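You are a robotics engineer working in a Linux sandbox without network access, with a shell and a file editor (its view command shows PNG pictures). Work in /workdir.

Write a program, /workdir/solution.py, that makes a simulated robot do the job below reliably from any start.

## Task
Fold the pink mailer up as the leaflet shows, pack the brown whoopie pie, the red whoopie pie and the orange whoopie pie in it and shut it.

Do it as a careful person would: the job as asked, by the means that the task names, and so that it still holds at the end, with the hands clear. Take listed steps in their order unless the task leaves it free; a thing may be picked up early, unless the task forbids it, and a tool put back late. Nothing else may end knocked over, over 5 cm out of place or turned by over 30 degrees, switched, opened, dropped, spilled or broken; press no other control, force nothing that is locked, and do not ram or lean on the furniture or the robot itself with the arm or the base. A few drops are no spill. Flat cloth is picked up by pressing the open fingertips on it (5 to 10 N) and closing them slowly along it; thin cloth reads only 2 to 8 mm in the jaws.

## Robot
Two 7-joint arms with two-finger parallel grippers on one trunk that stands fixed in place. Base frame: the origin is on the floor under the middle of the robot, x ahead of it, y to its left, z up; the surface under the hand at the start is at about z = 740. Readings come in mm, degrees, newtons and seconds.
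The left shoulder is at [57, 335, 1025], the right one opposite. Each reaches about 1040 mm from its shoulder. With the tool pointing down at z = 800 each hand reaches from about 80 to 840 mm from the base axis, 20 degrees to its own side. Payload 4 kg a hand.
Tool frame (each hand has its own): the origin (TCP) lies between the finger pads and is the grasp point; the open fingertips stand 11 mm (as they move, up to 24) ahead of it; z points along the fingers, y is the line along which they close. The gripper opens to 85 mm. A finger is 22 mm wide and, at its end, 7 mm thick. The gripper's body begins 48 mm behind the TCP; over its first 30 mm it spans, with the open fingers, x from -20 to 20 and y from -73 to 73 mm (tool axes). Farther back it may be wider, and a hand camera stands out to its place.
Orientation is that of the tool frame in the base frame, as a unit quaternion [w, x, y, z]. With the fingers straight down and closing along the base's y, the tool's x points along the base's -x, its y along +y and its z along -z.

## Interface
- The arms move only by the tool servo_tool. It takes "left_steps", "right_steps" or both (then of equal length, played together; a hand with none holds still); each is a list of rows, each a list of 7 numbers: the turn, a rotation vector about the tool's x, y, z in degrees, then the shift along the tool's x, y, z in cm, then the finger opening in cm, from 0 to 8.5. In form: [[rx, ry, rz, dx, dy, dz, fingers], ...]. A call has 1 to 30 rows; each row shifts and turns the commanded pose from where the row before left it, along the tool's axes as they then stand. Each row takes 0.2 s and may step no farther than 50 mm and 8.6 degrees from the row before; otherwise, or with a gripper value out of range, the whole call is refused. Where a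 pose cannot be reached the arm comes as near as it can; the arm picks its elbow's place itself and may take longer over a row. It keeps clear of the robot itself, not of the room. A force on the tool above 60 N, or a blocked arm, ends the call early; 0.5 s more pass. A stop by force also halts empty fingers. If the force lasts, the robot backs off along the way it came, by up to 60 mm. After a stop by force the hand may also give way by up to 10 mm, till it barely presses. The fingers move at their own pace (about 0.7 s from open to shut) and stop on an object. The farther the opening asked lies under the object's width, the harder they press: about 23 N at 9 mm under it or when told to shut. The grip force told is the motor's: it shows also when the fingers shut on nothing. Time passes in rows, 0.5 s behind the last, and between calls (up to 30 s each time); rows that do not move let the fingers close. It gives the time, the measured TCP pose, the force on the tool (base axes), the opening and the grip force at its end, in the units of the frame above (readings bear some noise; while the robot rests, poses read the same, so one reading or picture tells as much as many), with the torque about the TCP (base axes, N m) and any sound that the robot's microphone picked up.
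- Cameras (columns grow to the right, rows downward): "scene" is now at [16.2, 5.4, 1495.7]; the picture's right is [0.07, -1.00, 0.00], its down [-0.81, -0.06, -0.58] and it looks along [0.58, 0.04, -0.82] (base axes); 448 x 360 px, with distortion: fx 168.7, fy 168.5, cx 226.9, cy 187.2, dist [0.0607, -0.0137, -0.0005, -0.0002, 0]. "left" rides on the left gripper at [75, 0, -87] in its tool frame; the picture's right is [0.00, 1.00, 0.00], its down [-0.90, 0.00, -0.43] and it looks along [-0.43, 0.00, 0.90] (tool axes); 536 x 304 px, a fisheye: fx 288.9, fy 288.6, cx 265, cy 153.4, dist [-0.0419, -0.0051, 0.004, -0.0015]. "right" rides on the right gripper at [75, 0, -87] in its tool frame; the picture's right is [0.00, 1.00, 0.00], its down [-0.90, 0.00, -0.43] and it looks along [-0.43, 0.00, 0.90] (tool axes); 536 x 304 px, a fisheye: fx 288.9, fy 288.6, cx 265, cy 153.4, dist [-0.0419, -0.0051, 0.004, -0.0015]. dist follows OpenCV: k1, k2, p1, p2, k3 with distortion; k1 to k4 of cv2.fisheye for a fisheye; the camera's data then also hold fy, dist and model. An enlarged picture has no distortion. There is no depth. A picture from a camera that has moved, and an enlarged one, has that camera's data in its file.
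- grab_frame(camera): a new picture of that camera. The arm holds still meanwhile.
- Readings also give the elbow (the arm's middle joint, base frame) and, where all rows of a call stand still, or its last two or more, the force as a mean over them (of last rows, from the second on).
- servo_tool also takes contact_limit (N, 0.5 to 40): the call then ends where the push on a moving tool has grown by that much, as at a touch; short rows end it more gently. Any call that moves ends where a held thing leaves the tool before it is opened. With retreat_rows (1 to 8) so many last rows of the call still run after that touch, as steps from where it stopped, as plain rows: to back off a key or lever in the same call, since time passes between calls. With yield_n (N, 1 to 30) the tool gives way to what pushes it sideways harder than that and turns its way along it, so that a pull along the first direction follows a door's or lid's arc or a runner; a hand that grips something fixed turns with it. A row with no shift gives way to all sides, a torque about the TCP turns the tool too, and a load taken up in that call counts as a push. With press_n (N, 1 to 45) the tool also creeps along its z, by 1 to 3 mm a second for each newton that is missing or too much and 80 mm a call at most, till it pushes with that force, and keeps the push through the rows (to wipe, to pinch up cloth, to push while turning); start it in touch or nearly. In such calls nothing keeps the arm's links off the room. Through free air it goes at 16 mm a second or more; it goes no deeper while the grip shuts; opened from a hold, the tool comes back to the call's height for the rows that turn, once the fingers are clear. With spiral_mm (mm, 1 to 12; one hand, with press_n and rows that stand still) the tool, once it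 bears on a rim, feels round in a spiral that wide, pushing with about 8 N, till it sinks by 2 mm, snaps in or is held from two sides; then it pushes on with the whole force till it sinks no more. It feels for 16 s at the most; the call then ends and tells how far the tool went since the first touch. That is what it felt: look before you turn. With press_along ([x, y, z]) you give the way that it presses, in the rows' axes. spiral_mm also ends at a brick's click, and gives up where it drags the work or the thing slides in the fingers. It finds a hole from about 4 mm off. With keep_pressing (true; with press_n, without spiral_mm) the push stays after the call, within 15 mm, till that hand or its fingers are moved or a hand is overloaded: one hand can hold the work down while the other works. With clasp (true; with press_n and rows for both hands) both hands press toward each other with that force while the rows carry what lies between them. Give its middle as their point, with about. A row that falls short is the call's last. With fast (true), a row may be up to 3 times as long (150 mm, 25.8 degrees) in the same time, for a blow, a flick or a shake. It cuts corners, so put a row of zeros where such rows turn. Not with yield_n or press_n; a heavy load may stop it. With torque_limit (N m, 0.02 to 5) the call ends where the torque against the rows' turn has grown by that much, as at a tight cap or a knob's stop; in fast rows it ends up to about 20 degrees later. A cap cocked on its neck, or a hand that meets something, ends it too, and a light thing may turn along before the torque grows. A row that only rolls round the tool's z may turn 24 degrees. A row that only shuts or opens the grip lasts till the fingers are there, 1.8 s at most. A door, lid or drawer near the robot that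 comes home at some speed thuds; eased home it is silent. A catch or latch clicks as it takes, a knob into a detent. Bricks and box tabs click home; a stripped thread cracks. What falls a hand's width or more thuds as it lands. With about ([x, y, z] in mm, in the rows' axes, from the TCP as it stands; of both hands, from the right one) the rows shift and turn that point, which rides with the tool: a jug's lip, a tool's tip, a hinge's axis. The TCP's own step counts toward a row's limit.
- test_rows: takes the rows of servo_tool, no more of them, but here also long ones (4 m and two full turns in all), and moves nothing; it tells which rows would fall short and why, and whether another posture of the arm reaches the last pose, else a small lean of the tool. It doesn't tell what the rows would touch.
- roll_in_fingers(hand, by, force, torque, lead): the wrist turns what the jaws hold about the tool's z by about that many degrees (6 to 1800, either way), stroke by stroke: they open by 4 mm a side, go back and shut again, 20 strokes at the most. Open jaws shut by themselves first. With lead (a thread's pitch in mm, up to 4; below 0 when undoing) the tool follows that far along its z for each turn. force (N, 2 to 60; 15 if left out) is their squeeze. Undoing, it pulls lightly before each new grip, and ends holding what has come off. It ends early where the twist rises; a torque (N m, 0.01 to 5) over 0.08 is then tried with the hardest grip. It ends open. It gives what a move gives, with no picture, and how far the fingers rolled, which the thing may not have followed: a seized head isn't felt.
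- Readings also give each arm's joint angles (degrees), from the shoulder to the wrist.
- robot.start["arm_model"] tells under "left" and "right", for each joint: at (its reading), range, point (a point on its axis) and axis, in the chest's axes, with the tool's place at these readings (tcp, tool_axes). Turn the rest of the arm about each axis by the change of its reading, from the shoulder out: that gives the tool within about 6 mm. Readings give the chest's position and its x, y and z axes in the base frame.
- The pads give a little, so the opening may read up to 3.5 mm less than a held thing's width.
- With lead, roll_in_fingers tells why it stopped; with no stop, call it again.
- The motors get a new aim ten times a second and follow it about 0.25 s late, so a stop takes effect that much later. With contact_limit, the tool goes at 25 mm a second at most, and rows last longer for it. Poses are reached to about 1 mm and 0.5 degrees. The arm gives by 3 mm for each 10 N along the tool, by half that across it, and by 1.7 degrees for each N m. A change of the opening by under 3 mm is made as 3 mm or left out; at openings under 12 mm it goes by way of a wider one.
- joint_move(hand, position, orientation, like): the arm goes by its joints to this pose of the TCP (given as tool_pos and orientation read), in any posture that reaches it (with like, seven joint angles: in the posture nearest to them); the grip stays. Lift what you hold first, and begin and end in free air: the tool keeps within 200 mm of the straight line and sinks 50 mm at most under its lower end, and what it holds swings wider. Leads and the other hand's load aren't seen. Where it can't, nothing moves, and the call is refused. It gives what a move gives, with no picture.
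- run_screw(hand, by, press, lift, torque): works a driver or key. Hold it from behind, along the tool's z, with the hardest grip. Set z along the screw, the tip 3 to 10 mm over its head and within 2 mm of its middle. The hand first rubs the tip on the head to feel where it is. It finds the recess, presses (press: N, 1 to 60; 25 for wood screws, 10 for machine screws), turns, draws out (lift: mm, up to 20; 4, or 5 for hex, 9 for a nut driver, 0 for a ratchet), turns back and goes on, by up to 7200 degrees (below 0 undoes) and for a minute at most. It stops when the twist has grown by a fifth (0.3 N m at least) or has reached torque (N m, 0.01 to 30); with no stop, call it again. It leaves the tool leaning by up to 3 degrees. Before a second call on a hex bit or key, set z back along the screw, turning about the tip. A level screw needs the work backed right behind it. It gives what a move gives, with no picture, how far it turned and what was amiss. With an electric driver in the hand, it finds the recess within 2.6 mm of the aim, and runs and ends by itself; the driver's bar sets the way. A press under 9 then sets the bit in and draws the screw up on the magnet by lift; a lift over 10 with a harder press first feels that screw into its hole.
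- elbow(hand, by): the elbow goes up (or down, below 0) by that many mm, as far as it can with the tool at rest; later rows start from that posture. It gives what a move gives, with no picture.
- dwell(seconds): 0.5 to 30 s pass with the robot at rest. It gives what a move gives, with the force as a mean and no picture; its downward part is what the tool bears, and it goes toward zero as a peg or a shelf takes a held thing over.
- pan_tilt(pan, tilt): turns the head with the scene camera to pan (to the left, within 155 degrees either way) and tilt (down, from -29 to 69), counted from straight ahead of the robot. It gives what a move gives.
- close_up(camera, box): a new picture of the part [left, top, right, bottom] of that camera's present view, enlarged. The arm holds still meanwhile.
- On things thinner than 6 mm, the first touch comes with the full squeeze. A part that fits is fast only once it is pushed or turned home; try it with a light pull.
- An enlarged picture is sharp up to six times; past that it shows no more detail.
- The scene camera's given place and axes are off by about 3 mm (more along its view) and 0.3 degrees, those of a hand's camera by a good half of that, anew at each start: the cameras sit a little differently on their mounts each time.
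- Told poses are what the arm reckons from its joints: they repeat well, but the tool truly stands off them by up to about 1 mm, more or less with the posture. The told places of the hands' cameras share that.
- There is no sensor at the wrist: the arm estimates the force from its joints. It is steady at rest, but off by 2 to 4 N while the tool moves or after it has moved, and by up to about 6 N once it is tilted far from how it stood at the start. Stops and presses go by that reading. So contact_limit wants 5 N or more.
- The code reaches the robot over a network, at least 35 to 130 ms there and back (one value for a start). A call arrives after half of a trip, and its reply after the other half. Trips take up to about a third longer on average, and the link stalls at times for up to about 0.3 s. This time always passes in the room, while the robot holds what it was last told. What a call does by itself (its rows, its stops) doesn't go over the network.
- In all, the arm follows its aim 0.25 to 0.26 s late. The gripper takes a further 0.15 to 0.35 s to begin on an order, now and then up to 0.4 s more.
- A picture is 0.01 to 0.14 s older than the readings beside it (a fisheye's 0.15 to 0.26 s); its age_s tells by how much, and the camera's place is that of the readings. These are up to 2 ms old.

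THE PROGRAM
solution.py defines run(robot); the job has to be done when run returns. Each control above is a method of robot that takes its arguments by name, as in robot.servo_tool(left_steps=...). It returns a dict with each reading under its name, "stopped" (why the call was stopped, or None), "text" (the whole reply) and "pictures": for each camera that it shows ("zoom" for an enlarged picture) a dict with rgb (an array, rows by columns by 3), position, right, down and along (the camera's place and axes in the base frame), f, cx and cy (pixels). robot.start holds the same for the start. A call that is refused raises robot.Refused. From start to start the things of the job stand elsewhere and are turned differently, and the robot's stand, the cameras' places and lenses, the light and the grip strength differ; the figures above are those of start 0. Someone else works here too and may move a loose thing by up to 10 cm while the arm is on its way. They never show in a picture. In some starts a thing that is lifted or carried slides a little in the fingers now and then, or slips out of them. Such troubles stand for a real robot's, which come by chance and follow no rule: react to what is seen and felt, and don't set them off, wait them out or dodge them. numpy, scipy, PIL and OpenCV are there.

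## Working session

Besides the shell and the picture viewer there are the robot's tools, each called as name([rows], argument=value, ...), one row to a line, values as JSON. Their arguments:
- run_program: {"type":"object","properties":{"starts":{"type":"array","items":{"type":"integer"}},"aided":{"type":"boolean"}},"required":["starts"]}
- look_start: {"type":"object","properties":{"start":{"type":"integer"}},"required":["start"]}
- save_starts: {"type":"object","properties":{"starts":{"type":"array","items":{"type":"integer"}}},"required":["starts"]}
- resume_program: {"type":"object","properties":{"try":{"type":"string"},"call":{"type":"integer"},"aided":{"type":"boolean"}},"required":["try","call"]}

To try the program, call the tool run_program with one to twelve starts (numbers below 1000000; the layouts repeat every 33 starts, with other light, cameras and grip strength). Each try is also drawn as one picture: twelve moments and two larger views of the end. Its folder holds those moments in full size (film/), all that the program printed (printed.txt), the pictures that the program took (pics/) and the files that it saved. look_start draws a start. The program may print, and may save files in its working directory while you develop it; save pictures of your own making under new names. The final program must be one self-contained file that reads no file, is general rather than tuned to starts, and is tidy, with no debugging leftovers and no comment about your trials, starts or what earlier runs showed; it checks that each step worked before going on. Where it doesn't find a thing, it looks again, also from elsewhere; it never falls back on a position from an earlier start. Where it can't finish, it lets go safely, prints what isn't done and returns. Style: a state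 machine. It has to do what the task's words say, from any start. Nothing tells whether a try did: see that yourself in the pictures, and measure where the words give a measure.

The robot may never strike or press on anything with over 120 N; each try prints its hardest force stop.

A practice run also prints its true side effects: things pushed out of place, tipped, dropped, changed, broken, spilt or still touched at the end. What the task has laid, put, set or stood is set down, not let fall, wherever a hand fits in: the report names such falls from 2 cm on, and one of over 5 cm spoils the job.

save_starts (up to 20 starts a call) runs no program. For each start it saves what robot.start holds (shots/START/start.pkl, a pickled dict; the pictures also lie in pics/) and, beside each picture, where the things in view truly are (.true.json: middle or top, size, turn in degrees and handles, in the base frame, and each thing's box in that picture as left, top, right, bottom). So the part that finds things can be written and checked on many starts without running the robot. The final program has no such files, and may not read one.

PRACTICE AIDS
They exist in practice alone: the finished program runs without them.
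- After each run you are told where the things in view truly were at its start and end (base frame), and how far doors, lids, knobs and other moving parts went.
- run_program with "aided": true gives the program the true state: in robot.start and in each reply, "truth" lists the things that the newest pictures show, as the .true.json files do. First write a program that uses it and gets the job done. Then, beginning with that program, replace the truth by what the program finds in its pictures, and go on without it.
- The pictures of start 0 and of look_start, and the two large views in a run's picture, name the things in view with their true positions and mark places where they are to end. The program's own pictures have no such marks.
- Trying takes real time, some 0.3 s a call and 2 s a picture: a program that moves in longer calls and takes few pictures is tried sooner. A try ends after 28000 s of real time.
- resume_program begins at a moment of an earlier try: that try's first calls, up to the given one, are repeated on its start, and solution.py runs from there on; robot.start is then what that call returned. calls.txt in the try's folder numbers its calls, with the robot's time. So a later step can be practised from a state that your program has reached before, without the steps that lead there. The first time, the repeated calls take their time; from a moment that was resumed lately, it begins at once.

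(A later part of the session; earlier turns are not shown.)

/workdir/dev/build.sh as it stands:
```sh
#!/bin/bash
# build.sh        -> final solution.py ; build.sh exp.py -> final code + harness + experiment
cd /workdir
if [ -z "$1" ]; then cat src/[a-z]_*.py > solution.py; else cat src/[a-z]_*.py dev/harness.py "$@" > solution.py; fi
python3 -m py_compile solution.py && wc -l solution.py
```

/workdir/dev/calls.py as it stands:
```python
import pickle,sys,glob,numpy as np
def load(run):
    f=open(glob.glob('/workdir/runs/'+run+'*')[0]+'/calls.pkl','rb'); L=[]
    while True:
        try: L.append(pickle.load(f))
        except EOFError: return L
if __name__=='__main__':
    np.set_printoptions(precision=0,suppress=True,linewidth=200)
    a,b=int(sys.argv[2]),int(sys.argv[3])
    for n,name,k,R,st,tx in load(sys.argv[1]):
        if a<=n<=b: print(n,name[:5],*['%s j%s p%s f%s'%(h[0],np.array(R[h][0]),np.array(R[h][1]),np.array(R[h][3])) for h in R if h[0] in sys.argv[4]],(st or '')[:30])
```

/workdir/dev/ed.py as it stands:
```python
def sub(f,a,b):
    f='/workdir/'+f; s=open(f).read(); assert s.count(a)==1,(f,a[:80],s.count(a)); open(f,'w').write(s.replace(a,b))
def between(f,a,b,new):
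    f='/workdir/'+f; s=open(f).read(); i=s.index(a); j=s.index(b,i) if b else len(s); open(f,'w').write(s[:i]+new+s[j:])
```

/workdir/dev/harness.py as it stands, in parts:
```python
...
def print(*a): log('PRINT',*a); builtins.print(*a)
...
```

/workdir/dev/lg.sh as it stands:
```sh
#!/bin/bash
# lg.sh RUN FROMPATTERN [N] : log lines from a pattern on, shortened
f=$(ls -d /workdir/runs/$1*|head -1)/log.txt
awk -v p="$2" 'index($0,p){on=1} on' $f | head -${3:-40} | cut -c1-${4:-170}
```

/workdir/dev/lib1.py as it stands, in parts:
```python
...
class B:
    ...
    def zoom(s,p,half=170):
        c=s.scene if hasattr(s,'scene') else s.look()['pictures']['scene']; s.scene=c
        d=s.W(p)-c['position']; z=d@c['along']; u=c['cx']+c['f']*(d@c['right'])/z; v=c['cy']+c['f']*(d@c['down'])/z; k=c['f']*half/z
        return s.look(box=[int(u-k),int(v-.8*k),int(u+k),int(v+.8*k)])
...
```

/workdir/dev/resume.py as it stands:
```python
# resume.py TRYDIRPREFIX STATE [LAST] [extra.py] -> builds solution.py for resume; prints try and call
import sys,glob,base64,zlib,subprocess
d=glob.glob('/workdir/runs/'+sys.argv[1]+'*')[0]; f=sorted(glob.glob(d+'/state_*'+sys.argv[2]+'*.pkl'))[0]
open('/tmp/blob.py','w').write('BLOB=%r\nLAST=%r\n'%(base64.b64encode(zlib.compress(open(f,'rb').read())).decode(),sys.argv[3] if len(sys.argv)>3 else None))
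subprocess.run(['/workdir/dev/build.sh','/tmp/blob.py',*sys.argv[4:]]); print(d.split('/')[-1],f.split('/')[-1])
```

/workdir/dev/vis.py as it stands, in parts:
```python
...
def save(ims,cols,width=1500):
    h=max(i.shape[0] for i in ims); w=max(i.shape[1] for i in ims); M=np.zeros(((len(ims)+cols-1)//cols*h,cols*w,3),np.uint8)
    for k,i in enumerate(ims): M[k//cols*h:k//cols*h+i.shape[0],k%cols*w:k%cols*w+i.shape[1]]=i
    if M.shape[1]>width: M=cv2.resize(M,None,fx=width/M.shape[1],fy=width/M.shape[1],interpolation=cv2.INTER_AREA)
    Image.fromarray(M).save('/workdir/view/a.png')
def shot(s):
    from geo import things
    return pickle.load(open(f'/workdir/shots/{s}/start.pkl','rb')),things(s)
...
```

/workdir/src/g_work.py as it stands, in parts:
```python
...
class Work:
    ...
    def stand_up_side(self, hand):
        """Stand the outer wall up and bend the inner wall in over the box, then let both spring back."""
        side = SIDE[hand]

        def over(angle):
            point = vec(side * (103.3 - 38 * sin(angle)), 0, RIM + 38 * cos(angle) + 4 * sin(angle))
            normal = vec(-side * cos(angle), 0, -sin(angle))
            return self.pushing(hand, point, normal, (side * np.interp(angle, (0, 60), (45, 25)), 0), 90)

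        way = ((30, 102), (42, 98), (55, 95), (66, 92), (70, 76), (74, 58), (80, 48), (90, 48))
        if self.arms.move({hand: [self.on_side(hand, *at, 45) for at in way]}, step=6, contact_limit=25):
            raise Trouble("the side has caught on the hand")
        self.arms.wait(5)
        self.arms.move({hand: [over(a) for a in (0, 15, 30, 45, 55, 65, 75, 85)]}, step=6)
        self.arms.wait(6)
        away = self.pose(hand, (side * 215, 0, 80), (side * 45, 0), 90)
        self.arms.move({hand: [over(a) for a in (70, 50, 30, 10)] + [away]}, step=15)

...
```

run_program(starts=[35,40,51,58], aided=true)

```text
start 35: the program ran to its end; ended at 916 s after 489 calls; force stops 0; side effects: none; picture: runs/065_start35/film.png
truly, at the start (base frame, mm): pink mailer middle [618.0, -220.0, 742.0], turned -162.0 degrees; brown whoopie pie middle [562.0, 164.0, 766.0], turned -124.0 degrees; pink mailer inside top [619.0, -224.0, 743.0], turned -162.0 degrees; red whoopie pie middle [533.0, 85.0, 766.0], turned -110.0 degrees; orange whoopie pie middle [505.0, 6.0, 766.0], turned -96.0 degrees; pink mailer right wall top middle [461.0, -270.0, 742.0], turned to -0.0 degrees (shut 90.0, open 0.0); pink mailer right inner wall middle [431.0, -280.0, 742.0], turned to -0.0 degrees (shut 90.0, open 0.0); pink mailer right outer wall middle [491.0, -260.0, 742.0], turned to 0.0 degrees (shut 90.0, open 0.0); pink mailer right back ear middle [525.0, -333.0, 742.0], turned to -0.0 degrees (shut 90.0, open 0.0); pink mailer right front ear middle [477.0, -182.0, 742.0], turned to -0.0 degrees (shut 90.0, open 0.0); serving board middle [533.0, 85.0, 745.0], turned -110.0 degrees; pink mailer right lid wing middle [558.0, -407.0, 742.0], turned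 to -0.0 degrees (shut 90.0, open 0.0); pink mailer back wall middle [642.0, -297.0, 742.0], turned to -0.0 degrees (shut 90.0, open 0.0); pink mailer front wall middle [593.0, -144.0, 742.0], turned to -0.0 degrees (shut 90.0, open 0.0); pink mailer lid middle [666.0, -372.0, 742.0], turned to -0.0 degrees (shut 90.0, open 0.0); pink mailer tuck flap middle [689.0, -444.0, 741.0], turned to 0.0 degrees (shut 90.0, open 0.0)
truly, at the end (base frame, mm): pink mailer middle [509.0, -267.0, 741.0], turned -94.0 degrees; pink mailer inside top [513.0, -267.0, 743.0], turned -94.0 degrees; pink mailer right wall top middle [502.0, -367.0, 799.0], turned to 90.9 degrees (shut 90.0, open 0.0); pink mailer right lid wing middle [504.0, -358.0, 776.0], turned to 92.8 degrees (shut 90.0, open 0.0); pink mailer right outer wall middle [502.0, -370.0, 771.0], turned to 89.5 degrees (shut 90.0, open 0.0); pink mailer right inner wall middle [502.0, -363.0, 771.0], turned to 88.4 degrees (shut 90.0, open 0.0); pink mailer lid middle [510.0, -267.0, 798.0], turned to 91.3 degrees (shut 90.0, open 0.0); pink mailer front wall middle [457.0, -263.0, 770.0], turned to 89.5 degrees (shut 90.0, open 0.0); pink mailer tuck flap middle [460.0, -263.0, 770.0], turned to 88.2 degrees (shut 90.0, open 0.0); pink mailer back wall middle [560.0, -270.0, 771.0], turned to 90.9 degrees (shut 90.0, open 0.0); pink mailer left wall top middle [516.0, -167.0, 800.0], turned to 82.5 degrees (shut 90.0, open 0.0); pink mailer left lid wing middle [517.0, -176.0, 777.0], turned to 93.3 degrees (shut 90.0, open 0.0); pink mailer left front ear middle [487.0, -165.0, 769.0], turned to 89.4 degrees (shut 90.0, open 0.0); pink mailer left inner wall middle [516.0, -171.0, 772.0], turned to 96.7 degrees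 (shut 90.0, open 0.0); pink mailer left outer wall middle [516.0, -164.0, 771.0], turned to 89.6 degrees (shut 90.0, open 0.0); vanilla cream round middle [671.0, 412.0, 750.0], turned 90.0 degrees
truly, parts that move: pink mailer right wall top turns from 90 (shut) to 0 (open) degrees: -0 at the start, -0.3 to 99.3 on the way, 90.9 at the end; pink mailer right inner wall turns from 90 (shut) to 0 (open) degrees: -0 at the start, -0.3 to 110.1 on the way, 88.4 at the end; pink mailer right outer wall turns from 90 (shut) to 0 (open) degrees: 0 at the start, 0 to 90.4 on the way, 89.5 at the end; pink mailer right back ear turns from 90 (shut) to 0 (open) degrees: -0 at the start, -73.4 to 147.3 on the way, 89.4 at the end; pink mailer right front ear turns from 90 (shut) to 0 (open) degrees: -0 at the start, -68.8 to 149.1 on the way, 89.4 at the end; pink mailer right lid wing turns from 90 (shut) to 0 (open) degrees: -0 at the start, -0 to 156.9 on the way, 92.8 at the end; pink mailer back wall turns from 90 (shut) to 0 (open) degrees: -0 at the start, -0.3 to 159.5 on the way, 90.9 at the end; pink mailer front wall turns from 90 (shut) to 0 (open) degrees: -0 at the start, -2.6 to 158 on the way, 89.5 at the end
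Could not bring the box near the pies: a pose is out of reach
The mailer is folded up, packed and shut.

start 40: the program ran to its end; ended at 707 s after 369 calls; force stops 0; side effects: none; picture: runs/065_start40/film.png
truly, at the start (base frame, mm): pink mailer middle [498.0, -91.0, 742.0], turned -53.0 degrees; brown whoopie pie middle [430.0, 139.0, 769.0], turned 6.0 degrees; pink mailer inside top [501.0, -88.0, 743.0], turned -53.0 degrees; red whoopie pie middle [509.0, 168.0, 768.0], turned 21.0 degrees; orange whoopie pie middle [587.0, 198.0, 767.0], turned 35.0 degrees; pink mailer front wall middle [434.0, -139.0, 742.0], turned to -0.0 degrees (shut 90.0, open 0.0); pink mailer left front ear middle [362.0, -40.0, 742.0], turned to -0.0 degrees (shut 90.0, open 0.0); pink mailer right front ear middle [508.0, -236.0, 742.0], turned to -0.0 degrees (shut 90.0, open 0.0); pink mailer left outer wall middle [419.0, 15.0, 742.0], turned to -0.0 degrees (shut 90.0, open 0.0); pink mailer right outer wall middle [577.0, -197.0, 742.0], turned to 0.0 degrees (shut 90.0, open 0.0); pink mailer back wall middle [563.0, -43.0, 742.0], turned to 0.1 degrees (shut 90.0, open 0.0); serving board middle [509.0, 168.0, 747.0], turned 21.0 degrees; pink mailer left wall top middle [400.0, 41.0, 742.0], turned to -0.1 degrees (shut 90.0, open 0.0); pink mailer right wall top middle [597.0, -223.0, 742.0], turned to -0.0 degrees (shut 90.0, open 0.0); pink mailer left back ear middle [488.0, 55.0, 742.0], turned to 0.0 degrees (shut 90.0, open 0.0); pink mailer right back ear middle [635.0, -142.0, 742.0], turned to -0.0 degrees (shut 90.0, open 0.0)
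truly, at the end (base frame, mm): pink mailer middle [504.0, -172.0, 741.0], turned -91.0 degrees; brown whoopie pie middle [441.0, 122.0, 766.0], turned 12.0 degrees; pink mailer inside top [508.0, -172.0, 743.0], turned -91.0 degrees; red whoopie pie middle [516.0, 159.0, 766.0], turned 26.0 degrees; orange whoopie pie middle [591.0, 195.0, 766.0], turned 40.0 degrees; pink mailer right inner wall middle [502.0, -346.0, 802.0], turned to 1.3 degrees (shut 90.0, open 0.0); pink mailer right wall top middle [502.0, -322.0, 781.0], turned to 1.3 degrees (shut 90.0, open 0.0); pink mailer right lid wing middle [574.0, -286.0, 846.0], turned to 1.0 degrees (shut 90.0, open 0.0); pink mailer right front ear middle [473.0, -272.0, 769.0], turned to 87.3 degrees (shut 90.0, open 0.0); pink mailer right outer wall middle [503.0, -298.0, 760.0], turned to 39.7 degrees (shut 90.0, open 0.0); pink mailer right back ear middle [533.0, -274.0, 770.0], turned to 86.3 degrees (shut 90.0, open 0.0); pink mailer front wall middle [452.0, -171.0, 770.0], turned to 88.9 degrees (shut 90.0, open 0.0); pink mailer tuck flap middle [603.0, -173.0, 916.0], turned to 0.8 degrees (shut 90.0, open 0.0); pink mailer lid middle [576.0, -173.0, 846.0], turned to -20.6 degrees (shut 90.0, open 0.0); pink mailer back wall middle [556.0, -173.0, 771.0], turned to 88.8 degrees (shut 90.0, open 0.0); serving board middle [516.0, 159.0, 745.0], turned 26.0 degrees
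truly, parts that move: pink mailer front wall turns from 90 (shut) to 0 (open) degrees: -0 at the start, -2.5 to 157.8 on the way, 88.9 at the end; pink mailer left front ear turns from 90 (shut) to 0 (open) degrees: -0 at the start, -68 to 147.3 on the way, 89.4 at the end; pink mailer right front ear turns from 90 (shut) to 0 (open) degrees: -0 at the start, -68 to 148.7 on the way, 87.3 at the end; pink mailer left outer wall turns from 90 (shut) to 0 (open) degrees: -0 at the start, -0 to 90.4 on the way, 89.5 at the end; pink mailer right outer wall turns from 90 (shut) to 0 (open) degrees: 0 at the start, 0 to 75.5 on the way, 39.7 at the end; pink mailer back wall turns from 90 (shut) to 0 (open) degrees: 0.1 at the start, -0.2 to 159.2 on the way, 88.8 at the end; pink mailer left wall top turns from 90 (shut) to 0 (open) degrees: -0.1 at the start, -0.6 to 98.4 on the way, 84.4 at the end; pink mailer right wall top turns from 90 (shut) to 0 (open) degrees: -0 at the start, -0.2 to 9.3 on the way, 1.3 at the end
Could not raise the right side: the side has caught on the hand
Could not raise the right side: the side has caught on the hand
Could not raise the right side: the side has caught on the hand
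Could not raise the right side: the side has caught on the hand
Not done: raise the right side; roll the right side in; lock the right side; bring the box near the pies; pack the brown pie; pack the red pie; pack the orange pie; turn the left wing in; turn the right wing in; crease the flap; lower the lid; tuck the flap in; press the lid shut

start 51: the program ran to its end; ended at 1046 s after 551 calls; force stops 0; side effects: none; picture: runs/065_start51/film.png
truly, at the start (base frame, mm): pink mailer middle [574.0, -105.0, 742.0], turned -84.0 degrees; brown whoopie pie middle [844.0, 196.0, 766.0], turned 170.0 degrees; pink mailer inside top [578.0, -104.0, 743.0], turned -84.0 degrees; red whoopie pie middle [760.0, 190.0, 766.0], turned -176.0 degrees; orange whoopie pie middle [677.0, 184.0, 766.0], turned -162.0 degrees; pink mailer front wall middle [494.0, -114.0, 742.0], turned to -0.0 degrees (shut 90.0, open 0.0); pink mailer right front ear middle [509.0, -235.0, 742.0], turned to -0.0 degrees (shut 90.0, open 0.0); pink mailer right outer wall middle [589.0, -237.0, 742.0], turned to 0.0 degrees (shut 90.0, open 0.0); pink mailer right wall top middle [593.0, -269.0, 742.0], turned to -0.0 degrees (shut 90.0, open 0.0); pink mailer back wall middle [654.0, -96.0, 742.0], turned to -0.0 degrees (shut 90.0, open 0.0); pink mailer right back ear middle [666.0, -218.0, 742.0], turned to -0.0 degrees (shut 90.0, open 0.0); pink mailer left front ear middle [482.0, 8.0, 742.0], turned to -0.0 degrees (shut 90.0, open 0.0); pink mailer right inner wall middle [596.0, -300.0, 742.0], turned to -0.0 degrees (shut 90.0, open 0.0); pink mailer left outer wall middle [559.0, 27.0, 742.0], turned to 0.0 degrees (shut 90.0, open 0.0); pink mailer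 left back ear middle [639.0, 26.0, 742.0], turned to 0.0 degrees (shut 90.0, open 0.0); pink mailer left wall top middle [556.0, 59.0, 742.0], turned to -0.0 degrees (shut 90.0, open 0.0)
truly, at the end (base frame, mm): pink mailer middle [529.0, -169.0, 741.0], turned -94.0 degrees; pink mailer inside top [533.0, -169.0, 743.0], turned -94.0 degrees; pink mailer right wall top middle [523.0, -269.0, 800.0], turned to 90.2 degrees (shut 90.0, open 0.0); pink mailer right front ear middle [493.0, -267.0, 769.0], turned to 89.4 degrees (shut 90.0, open 0.0); pink mailer right outer wall middle [522.0, -272.0, 771.0], turned to 89.5 degrees (shut 90.0, open 0.0); pink mailer right lid wing middle [524.0, -259.0, 777.0], turned to 94.2 degrees (shut 90.0, open 0.0); pink mailer right inner wall middle [523.0, -265.0, 771.0], turned to 89.1 degrees (shut 90.0, open 0.0); pink mailer front wall middle [478.0, -165.0, 770.0], turned to 89.5 degrees (shut 90.0, open 0.0); pink mailer tuck flap middle [481.0, -166.0, 770.0], turned to 88.6 degrees (shut 90.0, open 0.0); pink mailer lid middle [530.0, -169.0, 798.0], turned to 91.0 degrees (shut 90.0, open 0.0); pink mailer back wall middle [580.0, -172.0, 771.0], turned to 90.9 degrees (shut 90.0, open 0.0)
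truly, parts that move: pink mailer front wall turns from 90 (shut) to 0 (open) degrees: -0 at the start, -2.6 to 157.8 on the way, 89.5 at the end; pink mailer right front ear turns from 90 (shut) to 0 (open) degrees: -0 at the start, -68 to 149.5 on the way, 89.4 at the end; pink mailer right outer wall turns from 90 (shut) to 0 (open) degrees: 0 at the start, 0 to 90.4 on the way, 89.5 at the end; pink mailer right wall top turns from 90 (shut) to 0 (open) degrees: -0 at the start, -0.4 to 99.4 on the way, 90.2 at the end; pink mailer back wall turns from 90 (shut) to 0 (open) degrees: -0 at the start, -0.2 to 159.2 on the way, 90.9 at the end; pink mailer right back ear turns from 90 (shut) to 0 (open) degrees: -0 at the start, -72.6 to 146.5 on the way, 89.4 at the end; pink mailer left front ear turns from 90 (shut) to 0 (open) degrees: -0 at the start, -68 to 147.8 on the way, 89.4 at the end; pink mailer right inner wall turns from 90 (shut) to 0 (open) degrees: -0 at the start, -0 to 109.2 on the way, 89.1 at the end
Could not raise the right side: the side has caught on the hand
Could not raise the right side: the side has caught on the hand
Could not raise the right side: the side has caught on the hand
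The mailer is folded up, packed and shut.

start 58: the program ran to its end; ended at 564 s after 315 calls; force stops 0; side effects: pie board was pushed out of place; picture: runs/065_start58/film.png
truly, at the start (base frame, mm): pink mailer middle [624.0, -106.0, 742.0], turned -115.0 degrees; brown whoopie pie middle [512.0, 154.0, 767.0], turned -20.0 degrees; pink mailer inside top [628.0, -108.0, 743.0], turned -115.0 degrees; red whoopie pie middle [595.0, 146.0, 768.0], turned -6.0 degrees; orange whoopie pie middle [679.0, 139.0, 769.0], turned 8.0 degrees; pink mailer right front ear middle [501.0, -183.0, 742.0], turned to -0.0 degrees (shut 90.0, open 0.0); pink mailer right wall top middle [554.0, -255.0, 742.0], turned to -0.0 degrees (shut 90.0, open 0.0); pink mailer right outer wall middle [568.0, -226.0, 742.0], turned to -0.0 degrees (shut 90.0, open 0.0); pink mailer right inner wall middle [541.0, -284.0, 742.0], turned to -0.0 degrees (shut 90.0, open 0.0); pink mailer right back ear middle [644.0, -250.0, 742.0], turned to -0.0 degrees (shut 90.0, open 0.0); pink mailer front wall middle [552.0, -72.0, 742.0], turned to 0.1 degrees (shut 90.0, open 0.0); serving board middle [596.0, 146.0, 747.0], turned -6.0 degrees; pink mailer back wall middle [697.0, -140.0, 742.0], turned to -0.1 degrees (shut 90.0, open 0.0); pink mailer right lid wing middle [721.0, -276.0, 742.0], turned to -0.0 degrees (shut 90.0, open 0.0); berry cream round middle [670.0, 378.0, 750.0], turned 90.0 degrees; pink mailer left front ear middle [605.0, 38.0, 742.0], turned to -0.0 degrees (shut 90.0, open 0.0)
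truly, at the end (base frame, mm): pink mailer middle [525.0, -147.0, 742.0], turned -61.0 degrees; brown whoopie pie middle [436.0, 138.0, 769.0], turned -108.0 degrees; pink mailer inside top [528.0, -145.0, 743.0], turned -61.0 degrees; red whoopie pie middle [378.0, 76.0, 762.0], turned -84.0 degrees; orange whoopie pie middle [427.0, -27.0, 770.0], turned -80.0 degrees; pink mailer right front ear middle [547.0, -252.0, 771.0], turned to 84.1 degrees (shut 90.0, open 0.0); pink mailer front wall middle [477.0, -174.0, 770.0], turned to 84.0 degrees (shut 90.0, open 0.0); pink mailer right wall top middle [606.0, -291.0, 742.0], turned to 0.2 degrees (shut 90.0, open 0.0); pink mailer right outer wall middle [590.0, -263.0, 742.0], turned to 0.1 degrees (shut 90.0, open 0.0); pink mailer right inner wall middle [621.0, -318.0, 742.0], turned to -0.0 degrees (shut 90.0, open 0.0); pink mailer right lid wing middle [648.0, -208.0, 845.0], turned to 0.5 degrees (shut 90.0, open 0.0); pink mailer right back ear middle [602.0, -220.0, 771.0], turned to 87.2 degrees (shut 90.0, open 0.0); berry cream round middle [670.0, 378.0, 750.0], turned 90.0 degrees; vanilla cream round middle [671.0, 462.0, 750.0], turned 90.0 degrees; pink mailer left front ear middle [451.0, -88.0, 771.0], turned to 122.6 degrees (shut 90.0, open 0.0); pink mailer lid middle [593.0, -109.0, 844.0], turned to -20.7 degrees (shut 90.0, open 0.0)
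truly, parts that move: pink mailer right front ear turns from 90 (shut) to 0 (open) degrees: -0 at the start, -69.1 to 148.4 on the way, 84.1 at the end; pink mailer right wall top turns from 90 (shut) to 0 (open) degrees: -0 at the start, -0 to 0.2 on the way, 0.2 at the end; pink mailer right outer wall turns from 90 (shut) to 0 (open) degrees: -0 at the start, -0 to 0.1 on the way, 0.1 at the end; pink mailer right inner wall turns from 90 (shut) to 0 (open) degrees: -0 at the start, -0 to -0 on the way, -0 at the end; pink mailer right back ear turns from 90 (shut) to 0 (open) degrees: -0 at the start, -73.2 to 148.8 on the way, 87.2 at the end; pink mailer front wall turns from 90 (shut) to 0 (open) degrees: 0.1 at the start, -6.9 to 158.1 on the way, 84 at the end; pink mailer back wall turns from 90 (shut) to 0 (open) degrees: -0.1 at the start, -0.3 to 159.4 on the way, 85.4 at the end; pink mailer right lid wing turns from 90 (shut) to 0 (open) degrees: -0 at the start, -0 to 3.1 on the way, 0.5 at the end
Could not raise the left side: the crease of the left outer panel rests at -0 degrees
Could not raise the left side: the crease of the left outer panel rests at 0 degrees
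Could not raise the left side: the crease of the left outer panel rests at 0 degrees
Could not raise the left side: the crease of the left outer panel rests at 0 degrees
Not done: raise the left side; roll the left side in; lock the left side; raise the right side; roll the right side in; lock the right side; bring the box near the pies; pack the brown pie; pack the red pie; pack the orange pie; turn the left wing in; turn the right wing in; crease the flap; lower the lid; tuck the flap in; press the lid shut
```

```bash
cd /workdir; dev/lg.sh 065_start40 "raise the right side" 22 150; dev/lg.sh 065_start51 "raise the right side" 28 150; dev/lg.sh 065_start35 "bring the box" 10 220; python3 dev/real.py 065
```

```text
223 t402 == raise the right side
   234 t424 look 510 -176 -90.7 mv 1 err 1.9 0.3 -0.2 Lt 90/84 Li 90/95
   248 t445 look 511 -177 -90.7 mv 1 err 2.5 0.5 -0.2 Lt 90/84 Li 90/95 Ro 16/16 Rt 8/9 Ri 10/8
PRINT Could not raise the right side: the side has caught on the hand
   258 t483 withdraw []  
258 t483 == raise the right side
   261 t483 look 508 -174 -90.8 mv 3 err 2.2 0.1 -0.2 Ro 33/35 Rt 4/1 Ri 3/1
   271 t502 look 509 -175 -91.0 mv 2 err 2.0 0.0 -0.4 Lt 90/84 Li 90/95
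   285 t523 look 510 -176 -90.9 mv 1 err 1.9 0.2 -0.4 Lt 90/84 Li 90/95 Ro 34/35 Rt 6/1 Ri -2/1
PRINT Could not raise the right side: the side has caught on the hand
   295 t559 withdraw []  
295 t559 == raise the right side
   298 t559 look 508 -173 -90.8 mv 4 err 2.7 0.9 -0.2 Ro 35/37 Rt 8/1 Ri -2/1
   308 t578 look 508 -174 -91.0 mv 1 err 2.0 0.4 -0.5 Lt 90/84 Li 90/95 Rt 6/1
   322 t599 look 509 -175 -91.0 mv 2 err 2.1 0.3 -0.4 Lt 90/84 Li 90/95 Ro 36/37 Rt 8/1 Ri -4/1
PRINT Could not raise the right side: the side has caught on the hand
   332 t634 withdraw []  
332 t634 == raise the right side
   335 t634 look 507 -172 -90.9 mv 4 err 1.7 0.1 -0.3 Ro 36/38 Rt 8/1 Ri -3/1
   345 t652 look 507 -172 -91.1 mv 1 err 2.1 0.6 -0.5 Lt 90/84 Li 90/95 Rt 6/1 Ri -3/1
   359 t674 look 508 -174 -91.0 mv 2 err 2.3 0.3 -0.4 Lt 90/84 Li 90/95 Ro 37/38 Rt 8/1 Ri -5/1
PRINT Could not raise the right side: the side has caught on the hand
207 t390 == raise the right side
   218 t413 look 535 -171 -91.4 mv 2 err 1.1 0.9 -0.2 
   232 t435 look 537 -171 -91.3 mv 2 err 0.7 -0.0 -0.1 Ro 15/16 Rt 10/9 Ri 8/8
PRINT Could not raise the right side: the side has caught on the hand
   242 t472 withdraw []  
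242 t472 == raise the right side
   245 t472 look 534 -168 -91.3 mv 4 err 1.0 0.5 -0.2 Ro 34/36 Rt 4/1 Ri 2/1
   255 t490 look 535 -169 -91.3 mv 1 err 0.6 0.5 -0.2 
   269 t511 look 536 -170 -91.5 mv 1 err 0.7 -0.1 -0.3 Ro 34/36 Rt 6/1 Ri -2/1
PRINT Could not raise the right side: the side has caught on the hand
   279 t548 withdraw []  
279 t548 == raise the right side
   282 t548 look 533 -168 -91.3 mv 4 err 1.2 0.5 -0.2 Ro 36/38 Rt 5/1 Ri -0/1
   292 t566 look 534 -169 -91.3 mv 2 err 1.4 0.1 -0.2 
   306 t588 look 535 -170 -91.5 mv 1 err 1.3 0.3 -0.3 Ro 36/37 Rt 3/1 Ri 2/1
PRINT Could not raise the right side: the side has caught on the hand
   316 t624 withdraw []  
316 t624 == raise the right side
   319 t624 look 533 -167 -91.3 mv 3 err 1.1 0.8 -0.2 Ro 37/38 Rt 4/1 Ri 1/1
   329 t643 look 534 -168 -91.3 mv 1 err 0.8 0.6 -0.2 
   343 t664 look 535 -169 -91.5 mv 1 err 0.8 0.0 -0.3 Ro 36/38 Rt 9/1 Ri -5/1
   351 t692 look 535 -170 -91.6 mv 1 err 0.4 0.4 -0.1 Ro 51/? Rt 37/36 Ri 2/2
351 t692 == roll the right side in
   354 t692 look 535 -170 -91.6 mv 0 err 0.5 0.3 -0.1 
   368 t724 look 537 -171 -91.5 mv 2 err 1.7 0.2 -0.0 Ro 90/90 Rt 87/76 Ri 90/103
368 t724 == lock the right side
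   call 371 servo_tool ['heard: click']
372 t730 == bring the box near the pies
293 t563 == bring the box near the pies
   call 295 servo_tool ['left hand out of reach, approached as far as the arm can: row 1 (row 1: joint 7 at its end (1 is at the shoulder); short by 18.0 mm and 0.0 degrees)']
PRINT Could not bring the box near the pies: a pose is out of reach
   305 t607 withdraw []  
305 t607 == bring the box near the pies
   308 t607 look 508 -327 -90.8 mv 1 err 1.2 0.7 -0.2 Lt 90/82 Rt 83/92
   315 t611 look 508 -327 -90.8 mv 0 err 1.2 0.7 -0.3 Lt 90/82 Rt 83/92
   319 t620 push_left [60]  
   325 t625 look 514 -268 -92.8 mv 10 err 0.8 0.6 -0.3 Lt 90/82 Rt 83/91
325 t625 == pack the brown pie
065_start35
  turn the right front ear i | l -53..57>55 j7:-0 | r -12..51>51  || gap 269 body 164 398
  turn the right back ear in | l 55..55>55 j7:4 | r 54..56>54  || gap 274 body 166 448
  turn the left front ear in | l -5..54>-3 j7:-0 | r -4..53>1  || gap 270 body 173 358
  roll the left side in      | l -50..-9>-9 j6min 12 j7:5 | r 1..1>1  || gap 151 body 252 376
  raise the right side       | l -27..66>64 j7:-0 | r -5..50>50  || gap 159 body 164 359
  roll the right side in     | l 64..64>64 j7:4 | r -14..-1>-14  || gap 152 body 164 350
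  lock the right side        | l 64..64>64 j7:4 | r -14..-13>-14  || gap 172 body 164 348
  bring the box near the pie | l -33..89>-33 j7:-1 | r -14..33>33  || gap 163 body 170 339
  turn the right wing in     | l -86..-53>-53 j6min 4  | r 66..69>66 j6:3 || gap 434 body 373 442
  crease the flap            | l -53..-53>-53 j6min 3  | r 20..43>20  || gap 226 body 374 370
065_start40
  raise the back wall        | l -40..-29>-29  | r 7..35>15  || gap 240 body 66 347
  raise the front wall       | l -38..-29>-31  | r -12..-6>-12  || gap 229 body 86 372
  turn the left front ear in | l -61..19>-61 j6min -9 j7:10 | r -9..44>-4 j6min 18  || gap 268 body 220 331
  turn the left back ear in  | l -65..-50>-58 j6min 1  | r -4..-4>-4 j6min 18  || gap 271 body 392 344
065_start51
  turn the left front ear in | l -55..25>-55 j6min -1  | r -7..57>-2 j6min 19  || gap 268 body 218 336
  turn the left back ear in  | l -58..-52>-54 j6min 6  | r -2..-2>-2 j6min 18  || gap 272 body 395 347
065_start58
  raise the back wall        | l -40..-29>-29  | r 7..35>14  || gap 241 body 66 348
  raise the front wall       | l -38..-29>-31  | r -12..-6>-12  || gap 229 body 85 372
  turn the right front ear i | l -52..-14>-39 j6min -25  | r -12..47>46 j6:8 || gap 268 body 328 372
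  turn the left front ear in | l -40..-11>-11 j6min -63  | r -6..49>-3 j6:9 || gap 267 body 265 339
  turn the left back ear in  | l -10..-8>-8 j6min -46  | r -3..-3>-3  || gap 271 body 328 346
  raise the left side        | l -77..-15>-34 j6min -38  | r -7..33>33  || gap 296 body 337 339
  raise the left side        | l -48..-3>-33 j6min -33  | r 3..70>33 j6:6 || gap 298 body 317 343
  raise the left side        | l -48..-3>-33 j6min -33  | r 3..70>33 j6:6 || gap 295 body 317 343
  raise the left side        | l -41..-3>-33 j6min -34  | r 3..70>33 j6:5 || gap 208 body 316 343
```

```bash
cd /workdir && python3 dev/calls.py 065_start40 249 250 lr; python3 dev/calls.py 065_start51 233 234 lr; python3 dev/calls.py 065_start51 344 346 r;  grep -n "raise the left side" -A4 runs/065_start51/log.txt | cut -c1-150; python3 - <<'E'
import sys; sys.path.insert(0,'dev')
import calls
for n,name,k,R,st,tx in calls.load('065_start40'):
    if n==249: print(st, len(k['right_steps']))
E
cat dev/x1.py | head -40; ls dev
```

```text
249 servo l j[  60.   55.   25.   79.  -35.   37. -161.] p[ 514. -145.  768.] f[-5.  4. 25.] r j[-54.  63. -50.  95.   0.  50. 109.] p[ 508. -325.  812.] f[-0. -1.  2.] stopped in row 24 (right hand)
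250 servo l j[  60.   55.   25.   79.  -35.   37. -161.] p[ 514. -145.  768.] f[-5.  4. 25.] r j[-59.  60. -51.  90.  -0.  61. 109.] p[ 508. -375.  860.] f[-0.  0. -2.] 
233 servo l j[  60.   58.   31.   76.  -42.   41. -154.] p[ 540. -139.  768.] f[-4.  6. 25.] r j[-55.  70. -60.  91.  13.  52.  96.] p[ 533. -317.  811.] f[-1. -0.  2.] stopped in row 24 (right hand)
234 servo l j[  60.   58.   31.   76.  -42.   41. -154.] p[ 540. -139.  768.] f[-4.  5. 25.] r j[-59.  67. -62.  86.  11.  63.  98.] p[ 532. -367.  861.] f[-2.  2.  1.] 
344 servo r j[-56.  76. -68.  94.  27.  51.  83.] p[ 532. -298.  797.] f[-0. -4.  1.] 
345 dwell r j[-56.  76. -68.  94.  27.  51.  83.] p[ 532. -299.  797.] f[-0. -4.  1.] 
346 servo r j[-40.  56. -61.  98.  30.  46.  64.] p[ 534. -245.  835.] f[ 1. -1.  4.] 
32:162 t306 == raise the left side
33-   165 t306 look 533 -170 -91.3 mv 0 err -0.4 0.7 -0.2 
34-   179 t329 look 533 -170 -91.3 mv 1 err 0.0 0.9 -0.2 Lo 16/15 Lt 7/9 Li 11/8
35-   187 t357 look 534 -170 -91.2 mv 1 err 0.6 0.0 -0.1 Lo 51/51 Lt 37/35 Li -1/2
36-187 t357 == roll the left side in
stopped in row 24 (right hand): the force on the tool changed by as much as was asked; the commanded pose now lies on the row's line, as far along as the tool got 26
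def run(robot):
    robot.close_up(camera='scene',box=[270,170,370,250])
    r=robot.grab_frame(camera='right')
    r=robot.grab_frame(camera='left')
    log([(t['name'],t.get('now'),t['centre']) for t in r['truth'] if 'right' in t['name'] or t['name']=='pink mailer'])
build.sh
calls.py
clear.py
e1.py
e10.py
e11.py
e2.py
e3.py
e4.py
e5.py
e6.py
e7.py
e8.py
e9.py
ed.py
fake.py
fitik.py
fitik2.py
gap.py
geo.py
handview.py
harness.py
ik.py
kin.py
lg.sh
lib0.py
lib1.py
log.sh
m.py
mk.sh
mont.py
none.py
reach.py
real.py
rect.py
resume.py
s1.py
sim.py
t_pies.py
t_scan.py
t_table.py
t_tint.py
tables.py
vis.py
x1.py
x2.py
```

```bash
cd /workdir && python3 - <<'E'
import sys; sys.path.insert(0,'dev')
from ed import *
sub('src/g_work.py',"way = ((30, 102), (42, 98), (55, 95), (66, 92), (70, 76), (74, 58), (80, 48), (90, 48))","way = ((30, 102), (42, 98), (55, 95), (66, 90), (76, 80), (90, 76))")
E
python3 dev/resume.py 065_start40 raise_the_right_side "lock the right"; python3 - <<'E'
import sys; sys.path.insert(0,'/workdir/dev')
from vis import *
ims=[]
for s in (7,25,32):
    ims.append(cv2.resize(shot(s)[0]['pictures']['scene']['rgb'][60:260,90:370],None,fx=2,fy=2,interpolation=cv2.INTER_CUBIC))
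ims.append(cv2.resize(np.array(Image.open('/workdir/runs/065_start58/pics/'+sorted(f.split('/')[-1] for f in glob.glob('/workdir/runs/065_start58/pics/*zoom.png'))[0]).convert('RGB')),(560,400)))
save(ims,2,1120)
E
head -20 runs/065_start58/log.txt | cut -c1-140
```

```text
1896 solution.py
065_start40 state_223_raise_the_right_side.pkl
0 t0 == find the mailer
   12 t26 calibrate 625 -105 -115.2 mv 0 err 1.4 1.3 0.1 
13 t26 == lay the blank at the table's edge
   18 t32 look 625 -105 -115.2 mv 0 err 1.3 1.4 0.1 
   26 t51 slide_blank []  
   29 t51 look 434 -174 -90.2 mv 3 err 0.4 1.1 -0.2 
   34 t53 look 435 -174 -90.2 mv 0 err 0.5 1.1 -0.2 
   41 t63 slide_blank []  
   44 t63 look 398 -175 -90.2 mv 1 err 0.4 1.7 -0.2 
44 t63 == measure the blank
   51 t69 look 399 -175 -90.2 mv 0 err 0.6 1.9 -0.2 
   64 t98 calibrate 398 -176 -90.0 mv 0 err -0.2 1.1 -0.0 
64 t98 == raise the back wall
   67 t98 look 398 -176 -90.0 mv 0 err -0.2 1.1 0.0 
   79 t117 look 396 -176 -90.3 mv 3 err 0.7 1.0 0.2 back 14/14 lid 11/10
   82 t117 look 396 -176 -90.3 mv 0 err 0.8 1.0 0.2 
   94 t145 look 395 -177 -90.0 mv 2 err -0.3 -0.0 0.5 back 92/? lid -19/? Lbe -43/? Rbe -41/-41
94 t145 == raise the front wall
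   102 t157 look 395 -177 -90.3 mv 1 err -0.3 0.4 0.2 
   115 t183 look 397 -177 -90.2 mv 3 err 1.3 0.1 0.3 front 93/94 Lfe -40/-39 Rfe -35/-39
```

resume_program(try="065_start40", call=223, aided=true)

```text
start 40: the program ran to its end; ended at 604 s after 92 calls; force stops 0; side effects: pie box is still touched; picture: runs/066_start40/film.png
truly, at the start (base frame, mm): pink mailer middle [498.0, -91.0, 742.0], turned -53.0 degrees; brown whoopie pie middle [430.0, 139.0, 769.0], turned 6.0 degrees; pink mailer inside top [501.0, -88.0, 743.0], turned -53.0 degrees; red whoopie pie middle [509.0, 168.0, 768.0], turned 21.0 degrees; orange whoopie pie middle [587.0, 198.0, 767.0], turned 35.0 degrees; pink mailer front wall middle [434.0, -139.0, 742.0], turned to -0.0 degrees (shut 90.0, open 0.0); pink mailer left front ear middle [362.0, -40.0, 742.0], turned to -0.0 degrees (shut 90.0, open 0.0); pink mailer right front ear middle [508.0, -236.0, 742.0], turned to -0.0 degrees (shut 90.0, open 0.0); pink mailer left outer wall middle [419.0, 15.0, 742.0], turned to -0.0 degrees (shut 90.0, open 0.0); pink mailer right outer wall middle [577.0, -197.0, 742.0], turned to 0.0 degrees (shut 90.0, open 0.0); pink mailer back wall middle [563.0, -43.0, 742.0], turned to 0.1 degrees (shut 90.0, open 0.0); serving board middle [509.0, 168.0, 747.0], turned 21.0 degrees; pink mailer left wall top middle [400.0, 41.0, 742.0], turned to -0.1 degrees (shut 90.0, open 0.0); pink mailer right wall top middle [597.0, -223.0, 742.0], turned to -0.0 degrees (shut 90.0, open 0.0); pink mailer left back ear middle [488.0, 55.0, 742.0], turned to 0.0 degrees (shut 90.0, open 0.0); pink mailer right back ear middle [635.0, -142.0, 742.0], turned to -0.0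 degrees (shut 90.0, open 0.0)
truly, at the end (base frame, mm): pink mailer middle [509.0, -177.0, 741.0], turned -91.0 degrees; brown whoopie pie middle [441.0, 122.0, 766.0], turned 12.0 degrees; pink mailer inside top [513.0, -177.0, 743.0], turned -91.0 degrees; red whoopie pie middle [516.0, 159.0, 766.0], turned 26.0 degrees; orange whoopie pie middle [591.0, 195.0, 766.0], turned 40.0 degrees; pink mailer back wall middle [561.0, -178.0, 771.0], turned to 89.1 degrees (shut 90.0, open 0.0); pink mailer left inner wall middle [510.0, -81.0, 772.0], turned to 94.9 degrees (shut 90.0, open 0.0); pink mailer right wall top middle [507.0, -278.0, 799.0], turned to 94.8 degrees (shut 90.0, open 0.0); pink mailer front wall middle [457.0, -177.0, 770.0], turned to 89.2 degrees (shut 90.0, open 0.0); pink mailer left outer wall middle [511.0, -74.0, 771.0], turned to 89.5 degrees (shut 90.0, open 0.0); pink mailer left wall top middle [510.0, -77.0, 800.0], turned to 84.4 degrees (shut 90.0, open 0.0); pink mailer left front ear middle [481.0, -77.0, 769.0], turned to 89.4 degrees (shut 90.0, open 0.0); pink mailer right lid wing middle [577.0, -292.0, 846.0], turned to 1.0 degrees (shut 90.0, open 0.0); pink mailer right inner wall middle [507.0, -274.0, 771.0], turned to 84.6 degrees (shut 90.0, open 0.0); pink mailer right outer wall middle [507.0, -281.0, 771.0], turned to 89.5 degrees (shut 90.0, open 0.0); pink mailer lid middle [579.0, -179.0, 846.0], turned to -20.6 degrees (shut 90.0, open 0.0)
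truly, parts that move: pink mailer front wall turns from 90 (shut) to 0 (open) degrees: -0 at the start, -2.5 to 157.8 on the way, 89.2 at the end; pink mailer left front ear turns from 90 (shut) to 0 (open) degrees: -0 at the start, -68 to 147.3 on the way, 89.4 at the end; pink mailer right front ear turns from 90 (shut) to 0 (open) degrees: -0 at the start, -68 to 148.7 on the way, 89.4 at the end; pink mailer left outer wall turns from 90 (shut) to 0 (open) degrees: -0 at the start, -0 to 90.4 on the way, 89.5 at the end; pink mailer right outer wall turns from 90 (shut) to 0 (open) degrees: 0 at the start, 0 to 90.4 on the way, 89.5 at the end; pink mailer back wall turns from 90 (shut) to 0 (open) degrees: 0.1 at the start, -0.2 to 159.2 on the way, 89.1 at the end; pink mailer left wall top turns from 90 (shut) to 0 (open) degrees: -0.1 at the start, -0.6 to 98.4 on the way, 84.4 at the end; pink mailer right wall top turns from 90 (shut) to 0 (open) degrees: -0 at the start, -0 to 99.1 on the way, 94.8 at the end
Could not lock the right side: the right tab has not clicked into its slot
```

View /workdir/view/a.png

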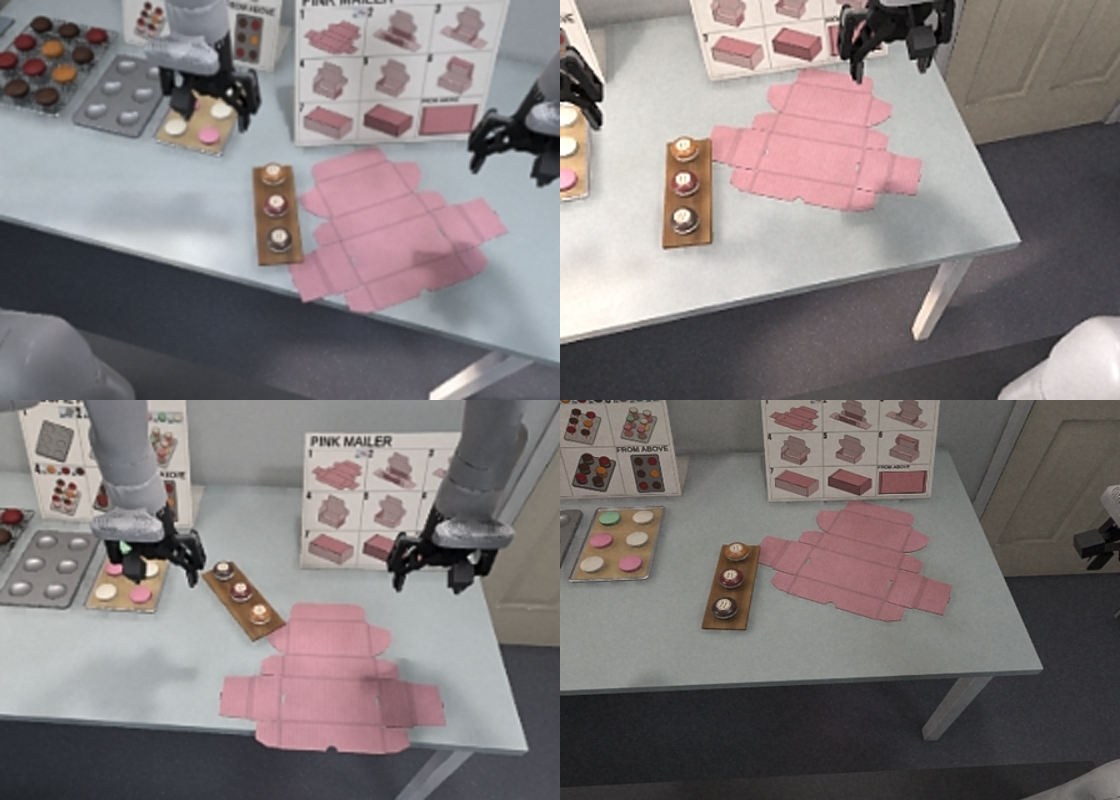

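```bash
cd /workdir && cat runs/066_start40/log.txt | cut -c1-170; python3 dev/calls.py 066_start40 249 275 r
```

```text
223 t402 == raise the right side
   234 t424 look 510 -176 -90.6 mv 1 err 2.1 0.2 -0.6 Lt 90/84 Li 90/95
   248 t445 look 511 -177 -90.6 mv 1 err 1.8 0.4 -0.1 Lt 90/84 Li 90/95 Ro 15/16 Rt 9/9 Ri 9/8
   256 t471 look 511 -177 -91.0 mv 1 err 2.3 1.2 -0.4 Lt 90/84 Li 90/95 Ro 50/? Rt 36/38 Ri 4/2
256 t471 == roll the right side in
   259 t471 look 511 -177 -90.9 mv 0 err 2.3 1.2 -0.4 Lt 90/84 Li 90/95
   273 t504 look 512 -178 -91.2 mv 2 err 1.6 1.0 -0.7 Lt 90/84 Li 90/95 Ro 90/90 Rt 88/70 Ri 90/109
273 t504 == lock the right side
PRINT Could not lock the right side: the right tab has not clicked into its slot
   287 t550 withdraw []  
287 t550 == lock the right side
   290 t550 look 509 -175 -90.9 mv 4 err 2.1 0.7 -0.3 Rt 88/70 Ri 90/108 Rfe 85/90
   300 t568 look 509 -176 -91.1 mv 1 err 2.5 0.3 -0.5 Lt 90/84 Li 90/95 Ri 90/108
   call 306 servo_tool ['stopped in row 9 (right hand): the held thing left the tool; the commanded pose is now the measured one']
   call 314 servo_tool ['heard: click']
249 servo r j[-53.  61. -50.  97.  -1.  49. 106.] p[ 510. -307.  825.] f[ 1. -0. -2.] 
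250 dwell r j[-53.  62. -50.  96.  -1.  49. 106.] p[ 511. -307.  825.] f[ 1. -0. -0.] 
251 servo r j[-34.  46. -42. 103.   4.  40.  87.] p[ 512. -253.  835.] f[0. 1. 2.] 
252 dwell r j[-34.  46. -42. 103.   4.  40.  87.] p[ 512. -254.  834.] f[1. 0. 1.] 
253 servo r j[-60.  63. -49.  86.   2.  64. 111.] p[ 509. -409.  836.] f[ 0.  0. -2.] 
260 servo r j[-31.  57.  10.  84. -46.  82. -80.] p[ 511. -418.  813.] f[ 1.  2. -2.] 
261 servo r j[ -25.   56.   17.   86.  -51.   85. -115.] p[ 512. -402.  821.] f[ 0.  0. -2.] 
262 servo r j[ -20.   54.   15.   94.  -55.   77. -114.] p[ 511. -338.  810.] f[ 1.  1. -2.] 
263 servo r j[ -15.   52.   13.   99.  -58.   73. -115.] p[ 512. -285.  818.] f[ 1.  1. -0.] 
264 servo r j[  35.   36.   35.  117.  -44.   26. -149.] p[ 508. -262.  808.] f[-0. -2.  1.] 
265 servo r j[  31.   38.   30.  118.  -49.   22. -144.] p[ 507. -267.  785.] f[ 1. -1.  3.] 
266 servo r j[  28.   38.   29.  118.  -50.   22. -142.] p[ 507. -273.  784.] f[2. 2. 2.] 
267 servo r j[  29.   38.   30.  118.  -49.   22. -142.] p[ 507. -279.  785.] f[ 1. -0.  6.] 
268 dwell r j[  29.   38.   30.  118.  -49.   22. -142.] p[ 507. -279.  785.] f[ 1. -1.  6.] 
269 servo r j[  29.   38.   30.  118.  -49.   22. -142.] p[ 508. -279.  786.] f[ 2. -1. -1.] 
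270 servo r j[  37.   32.   42.  116.  -39.   32. -151.] p[ 507. -278.  848.] f[ 1. -1. -1.] 
274 servo r j[  38.   32.   42.  116.  -39.   33. -152.] p[ 508. -275.  848.] f[ 0. -2. -1.] 
275 servo r j[  37.   34.   40.  116.  -40.   31. -151.] p[ 508. -276.  834.] f[ 1. -2. -1.] 
```

```bash
cd /workdir && python3 dev/calls.py 066_start40 276 277 r;  python3 dev/calls.py 066_start40 303 315 r; grep -h "Rt 8[0-9]/\|Lt [89][0-9]/" runs/06[35]*/log.txt | grep -E "(Ro|Lo) (89|90|91)/" | cut -c1-140 | head -20; for r in 065_start51 065_start35; do grep -A1 "== lock" runs/$r/log.txt | grep call | awk '{print $2}' | while read n; do python3 dev/calls.py $r $n $n lr | cut -c1-200; done; done
```

```text
276 servo r j[  36.   34.   39.  117.  -42.   29. -150.] p[ 509. -274.  827.] f[-0.  0. 14.] 
277 servo r j[  40.   31.   45.  115.  -36.   36. -154.] p[ 507. -276.  863.] f[ 1. -1. -1.] 
303 servo r j[ -30.   54.   -3.   94.  -45.   68. -122.] p[ 510. -336.  810.] f[ 1.  0. -1.] 
304 servo r j[ -26.   51.   -4.   99.  -49.   63. -122.] p[ 511. -281.  819.] f[ 0. -0. -1.] 
305 servo r j[  27.   34.   24.  117.  -30.   22. -162.] p[ 507. -260.  808.] f[ 1. -3.  1.] 
306 servo r j[  27.   37.   24.  118.  -38.   19. -155.] p[ 507. -265.  785.] f[ 1. -3. -1.] stopped in row 9 (right hand):
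307 servo r j[  25.   37.   23.  118.  -38.   19. -154.] p[ 505. -273.  784.] f[ 0. -4. -0.] 
308 servo r j[  24.   37.   22.  119.  -38.   18. -153.] p[ 505. -277.  784.] f[-2. -5. -1.] 
309 dwell r j[  24.   37.   22.  119.  -38.   18. -153.] p[ 505. -277.  784.] f[ 1. -4. -1.] 
310 servo r j[  24.   36.   22.  119.  -38.   18. -153.] p[ 505. -277.  785.] f[ 0. -2. -2.] 
311 servo r j[  32.   30.   33.  116.  -31.   30. -159.] p[ 505. -276.  849.] f[-1. -1. -1.] 
312 servo r j[  32.   30.   33.  116.  -31.   30. -160.] p[ 506. -273.  848.] f[-0. -2. -1.] 
313 servo r j[  31.   31.   31.  116.  -33.   28. -158.] p[ 506. -274.  834.] f[-0. -1. -1.] 
314 servo r j[  30.   32.   30.  117.  -34.   26. -156.] p[ 506. -274.  826.] f[-3.  0. 14.] 
315 servo r j[  34.   28.   36.  115.  -29.   32. -161.] p[ 505. -274.  864.] f[ 0. -2. -0.] 
   234 t436 look 508 -323 -91.0 mv 1 err 1.3 0.4 -0.5 Lo 89/90 Lt 90/80 Li 90/99 Lfe 85/89
   232 t417 look 509 -292 -91.1 mv 1 err 0.9 -1.1 -0.5 Lo 89/90 Lt 89/77 Li 90/102 Lfe 84/89 Lbe 85/89 Rfe 95/87 Rbe 94/86
   201 t375 look 531 -175 -92.0 mv 1 err 1.3 1.1 -0.9 Lo 89/90 Lt 82/75 Li 90/104 Lbe 85/89
   329 t622 look 535 -127 -92.1 mv 2 err 0.7 1.1 -1.0 Lt 82/88 Ro 90/90 Rt 90/76 Ri 90/103
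   235 t444 look 507 -325 -90.5 mv 2 err 1.1 0.1 -0.5 Lo 89/90 Lt 90/76 Li 90/103
   289 t557 look 509 -328 -90.9 mv 1 err 1.3 0.0 -0.3 Lt 90/82 Li 90/97 Ro 90/90 Rt 83/76 Ri 90/103
   219 t396 look 510 -175 -90.5 mv 1 err 2.1 0.7 -0.5 Lo 90/90 Lt 90/75 Li 90/104 Lfe 84/89 Lbe 84/89
   203 t384 look 535 -169 -91.3 mv 1 err 0.6 0.6 -0.1 Lo 90/90 Lt 83/76 Li 90/103
   368 t724 look 537 -171 -91.5 mv 2 err 1.7 0.2 -0.0 Ro 90/90 Rt 87/76 Ri 90/103
206 servo l j[ 25.  54. -38.  75.  48.  58. 106.] p[535. -74. 827.] f[-2.  0. 12.] r j[  12.   41.    4.  112.  -39.   18. -114.] p[ 537. -202.  768.] f[-3.  0. 25.] 
371 servo l j[  56.   56.   23.   76.  -33.   38. -160.] p[ 540. -139.  768.] f[-1.  2. 24.] r j[  30.   35.   32.  112.  -35.   30. -158.] p[ 532. -268.  826.] f[-3.  1. 16.] 
238 servo l j[ 53.  63.  -9.  44.  19.  67. 118.] p[ 506. -228.  827.] f[-2.  1.  9.] r j[-13.  39.  -0. 116. -39.  21. -91.] p[ 510. -357.  768.] f[-3.  2. 24.] 
292 servo l j[  73.   78.   67.   44.  -70.   68. -171.] p[ 513. -296.  769.] f[-0.  3. 24.] r j[   4.   32.   25.  115.  -37.   28. -132.] p[ 506. -426.  826.] f[-4.  3. 16.] 
```

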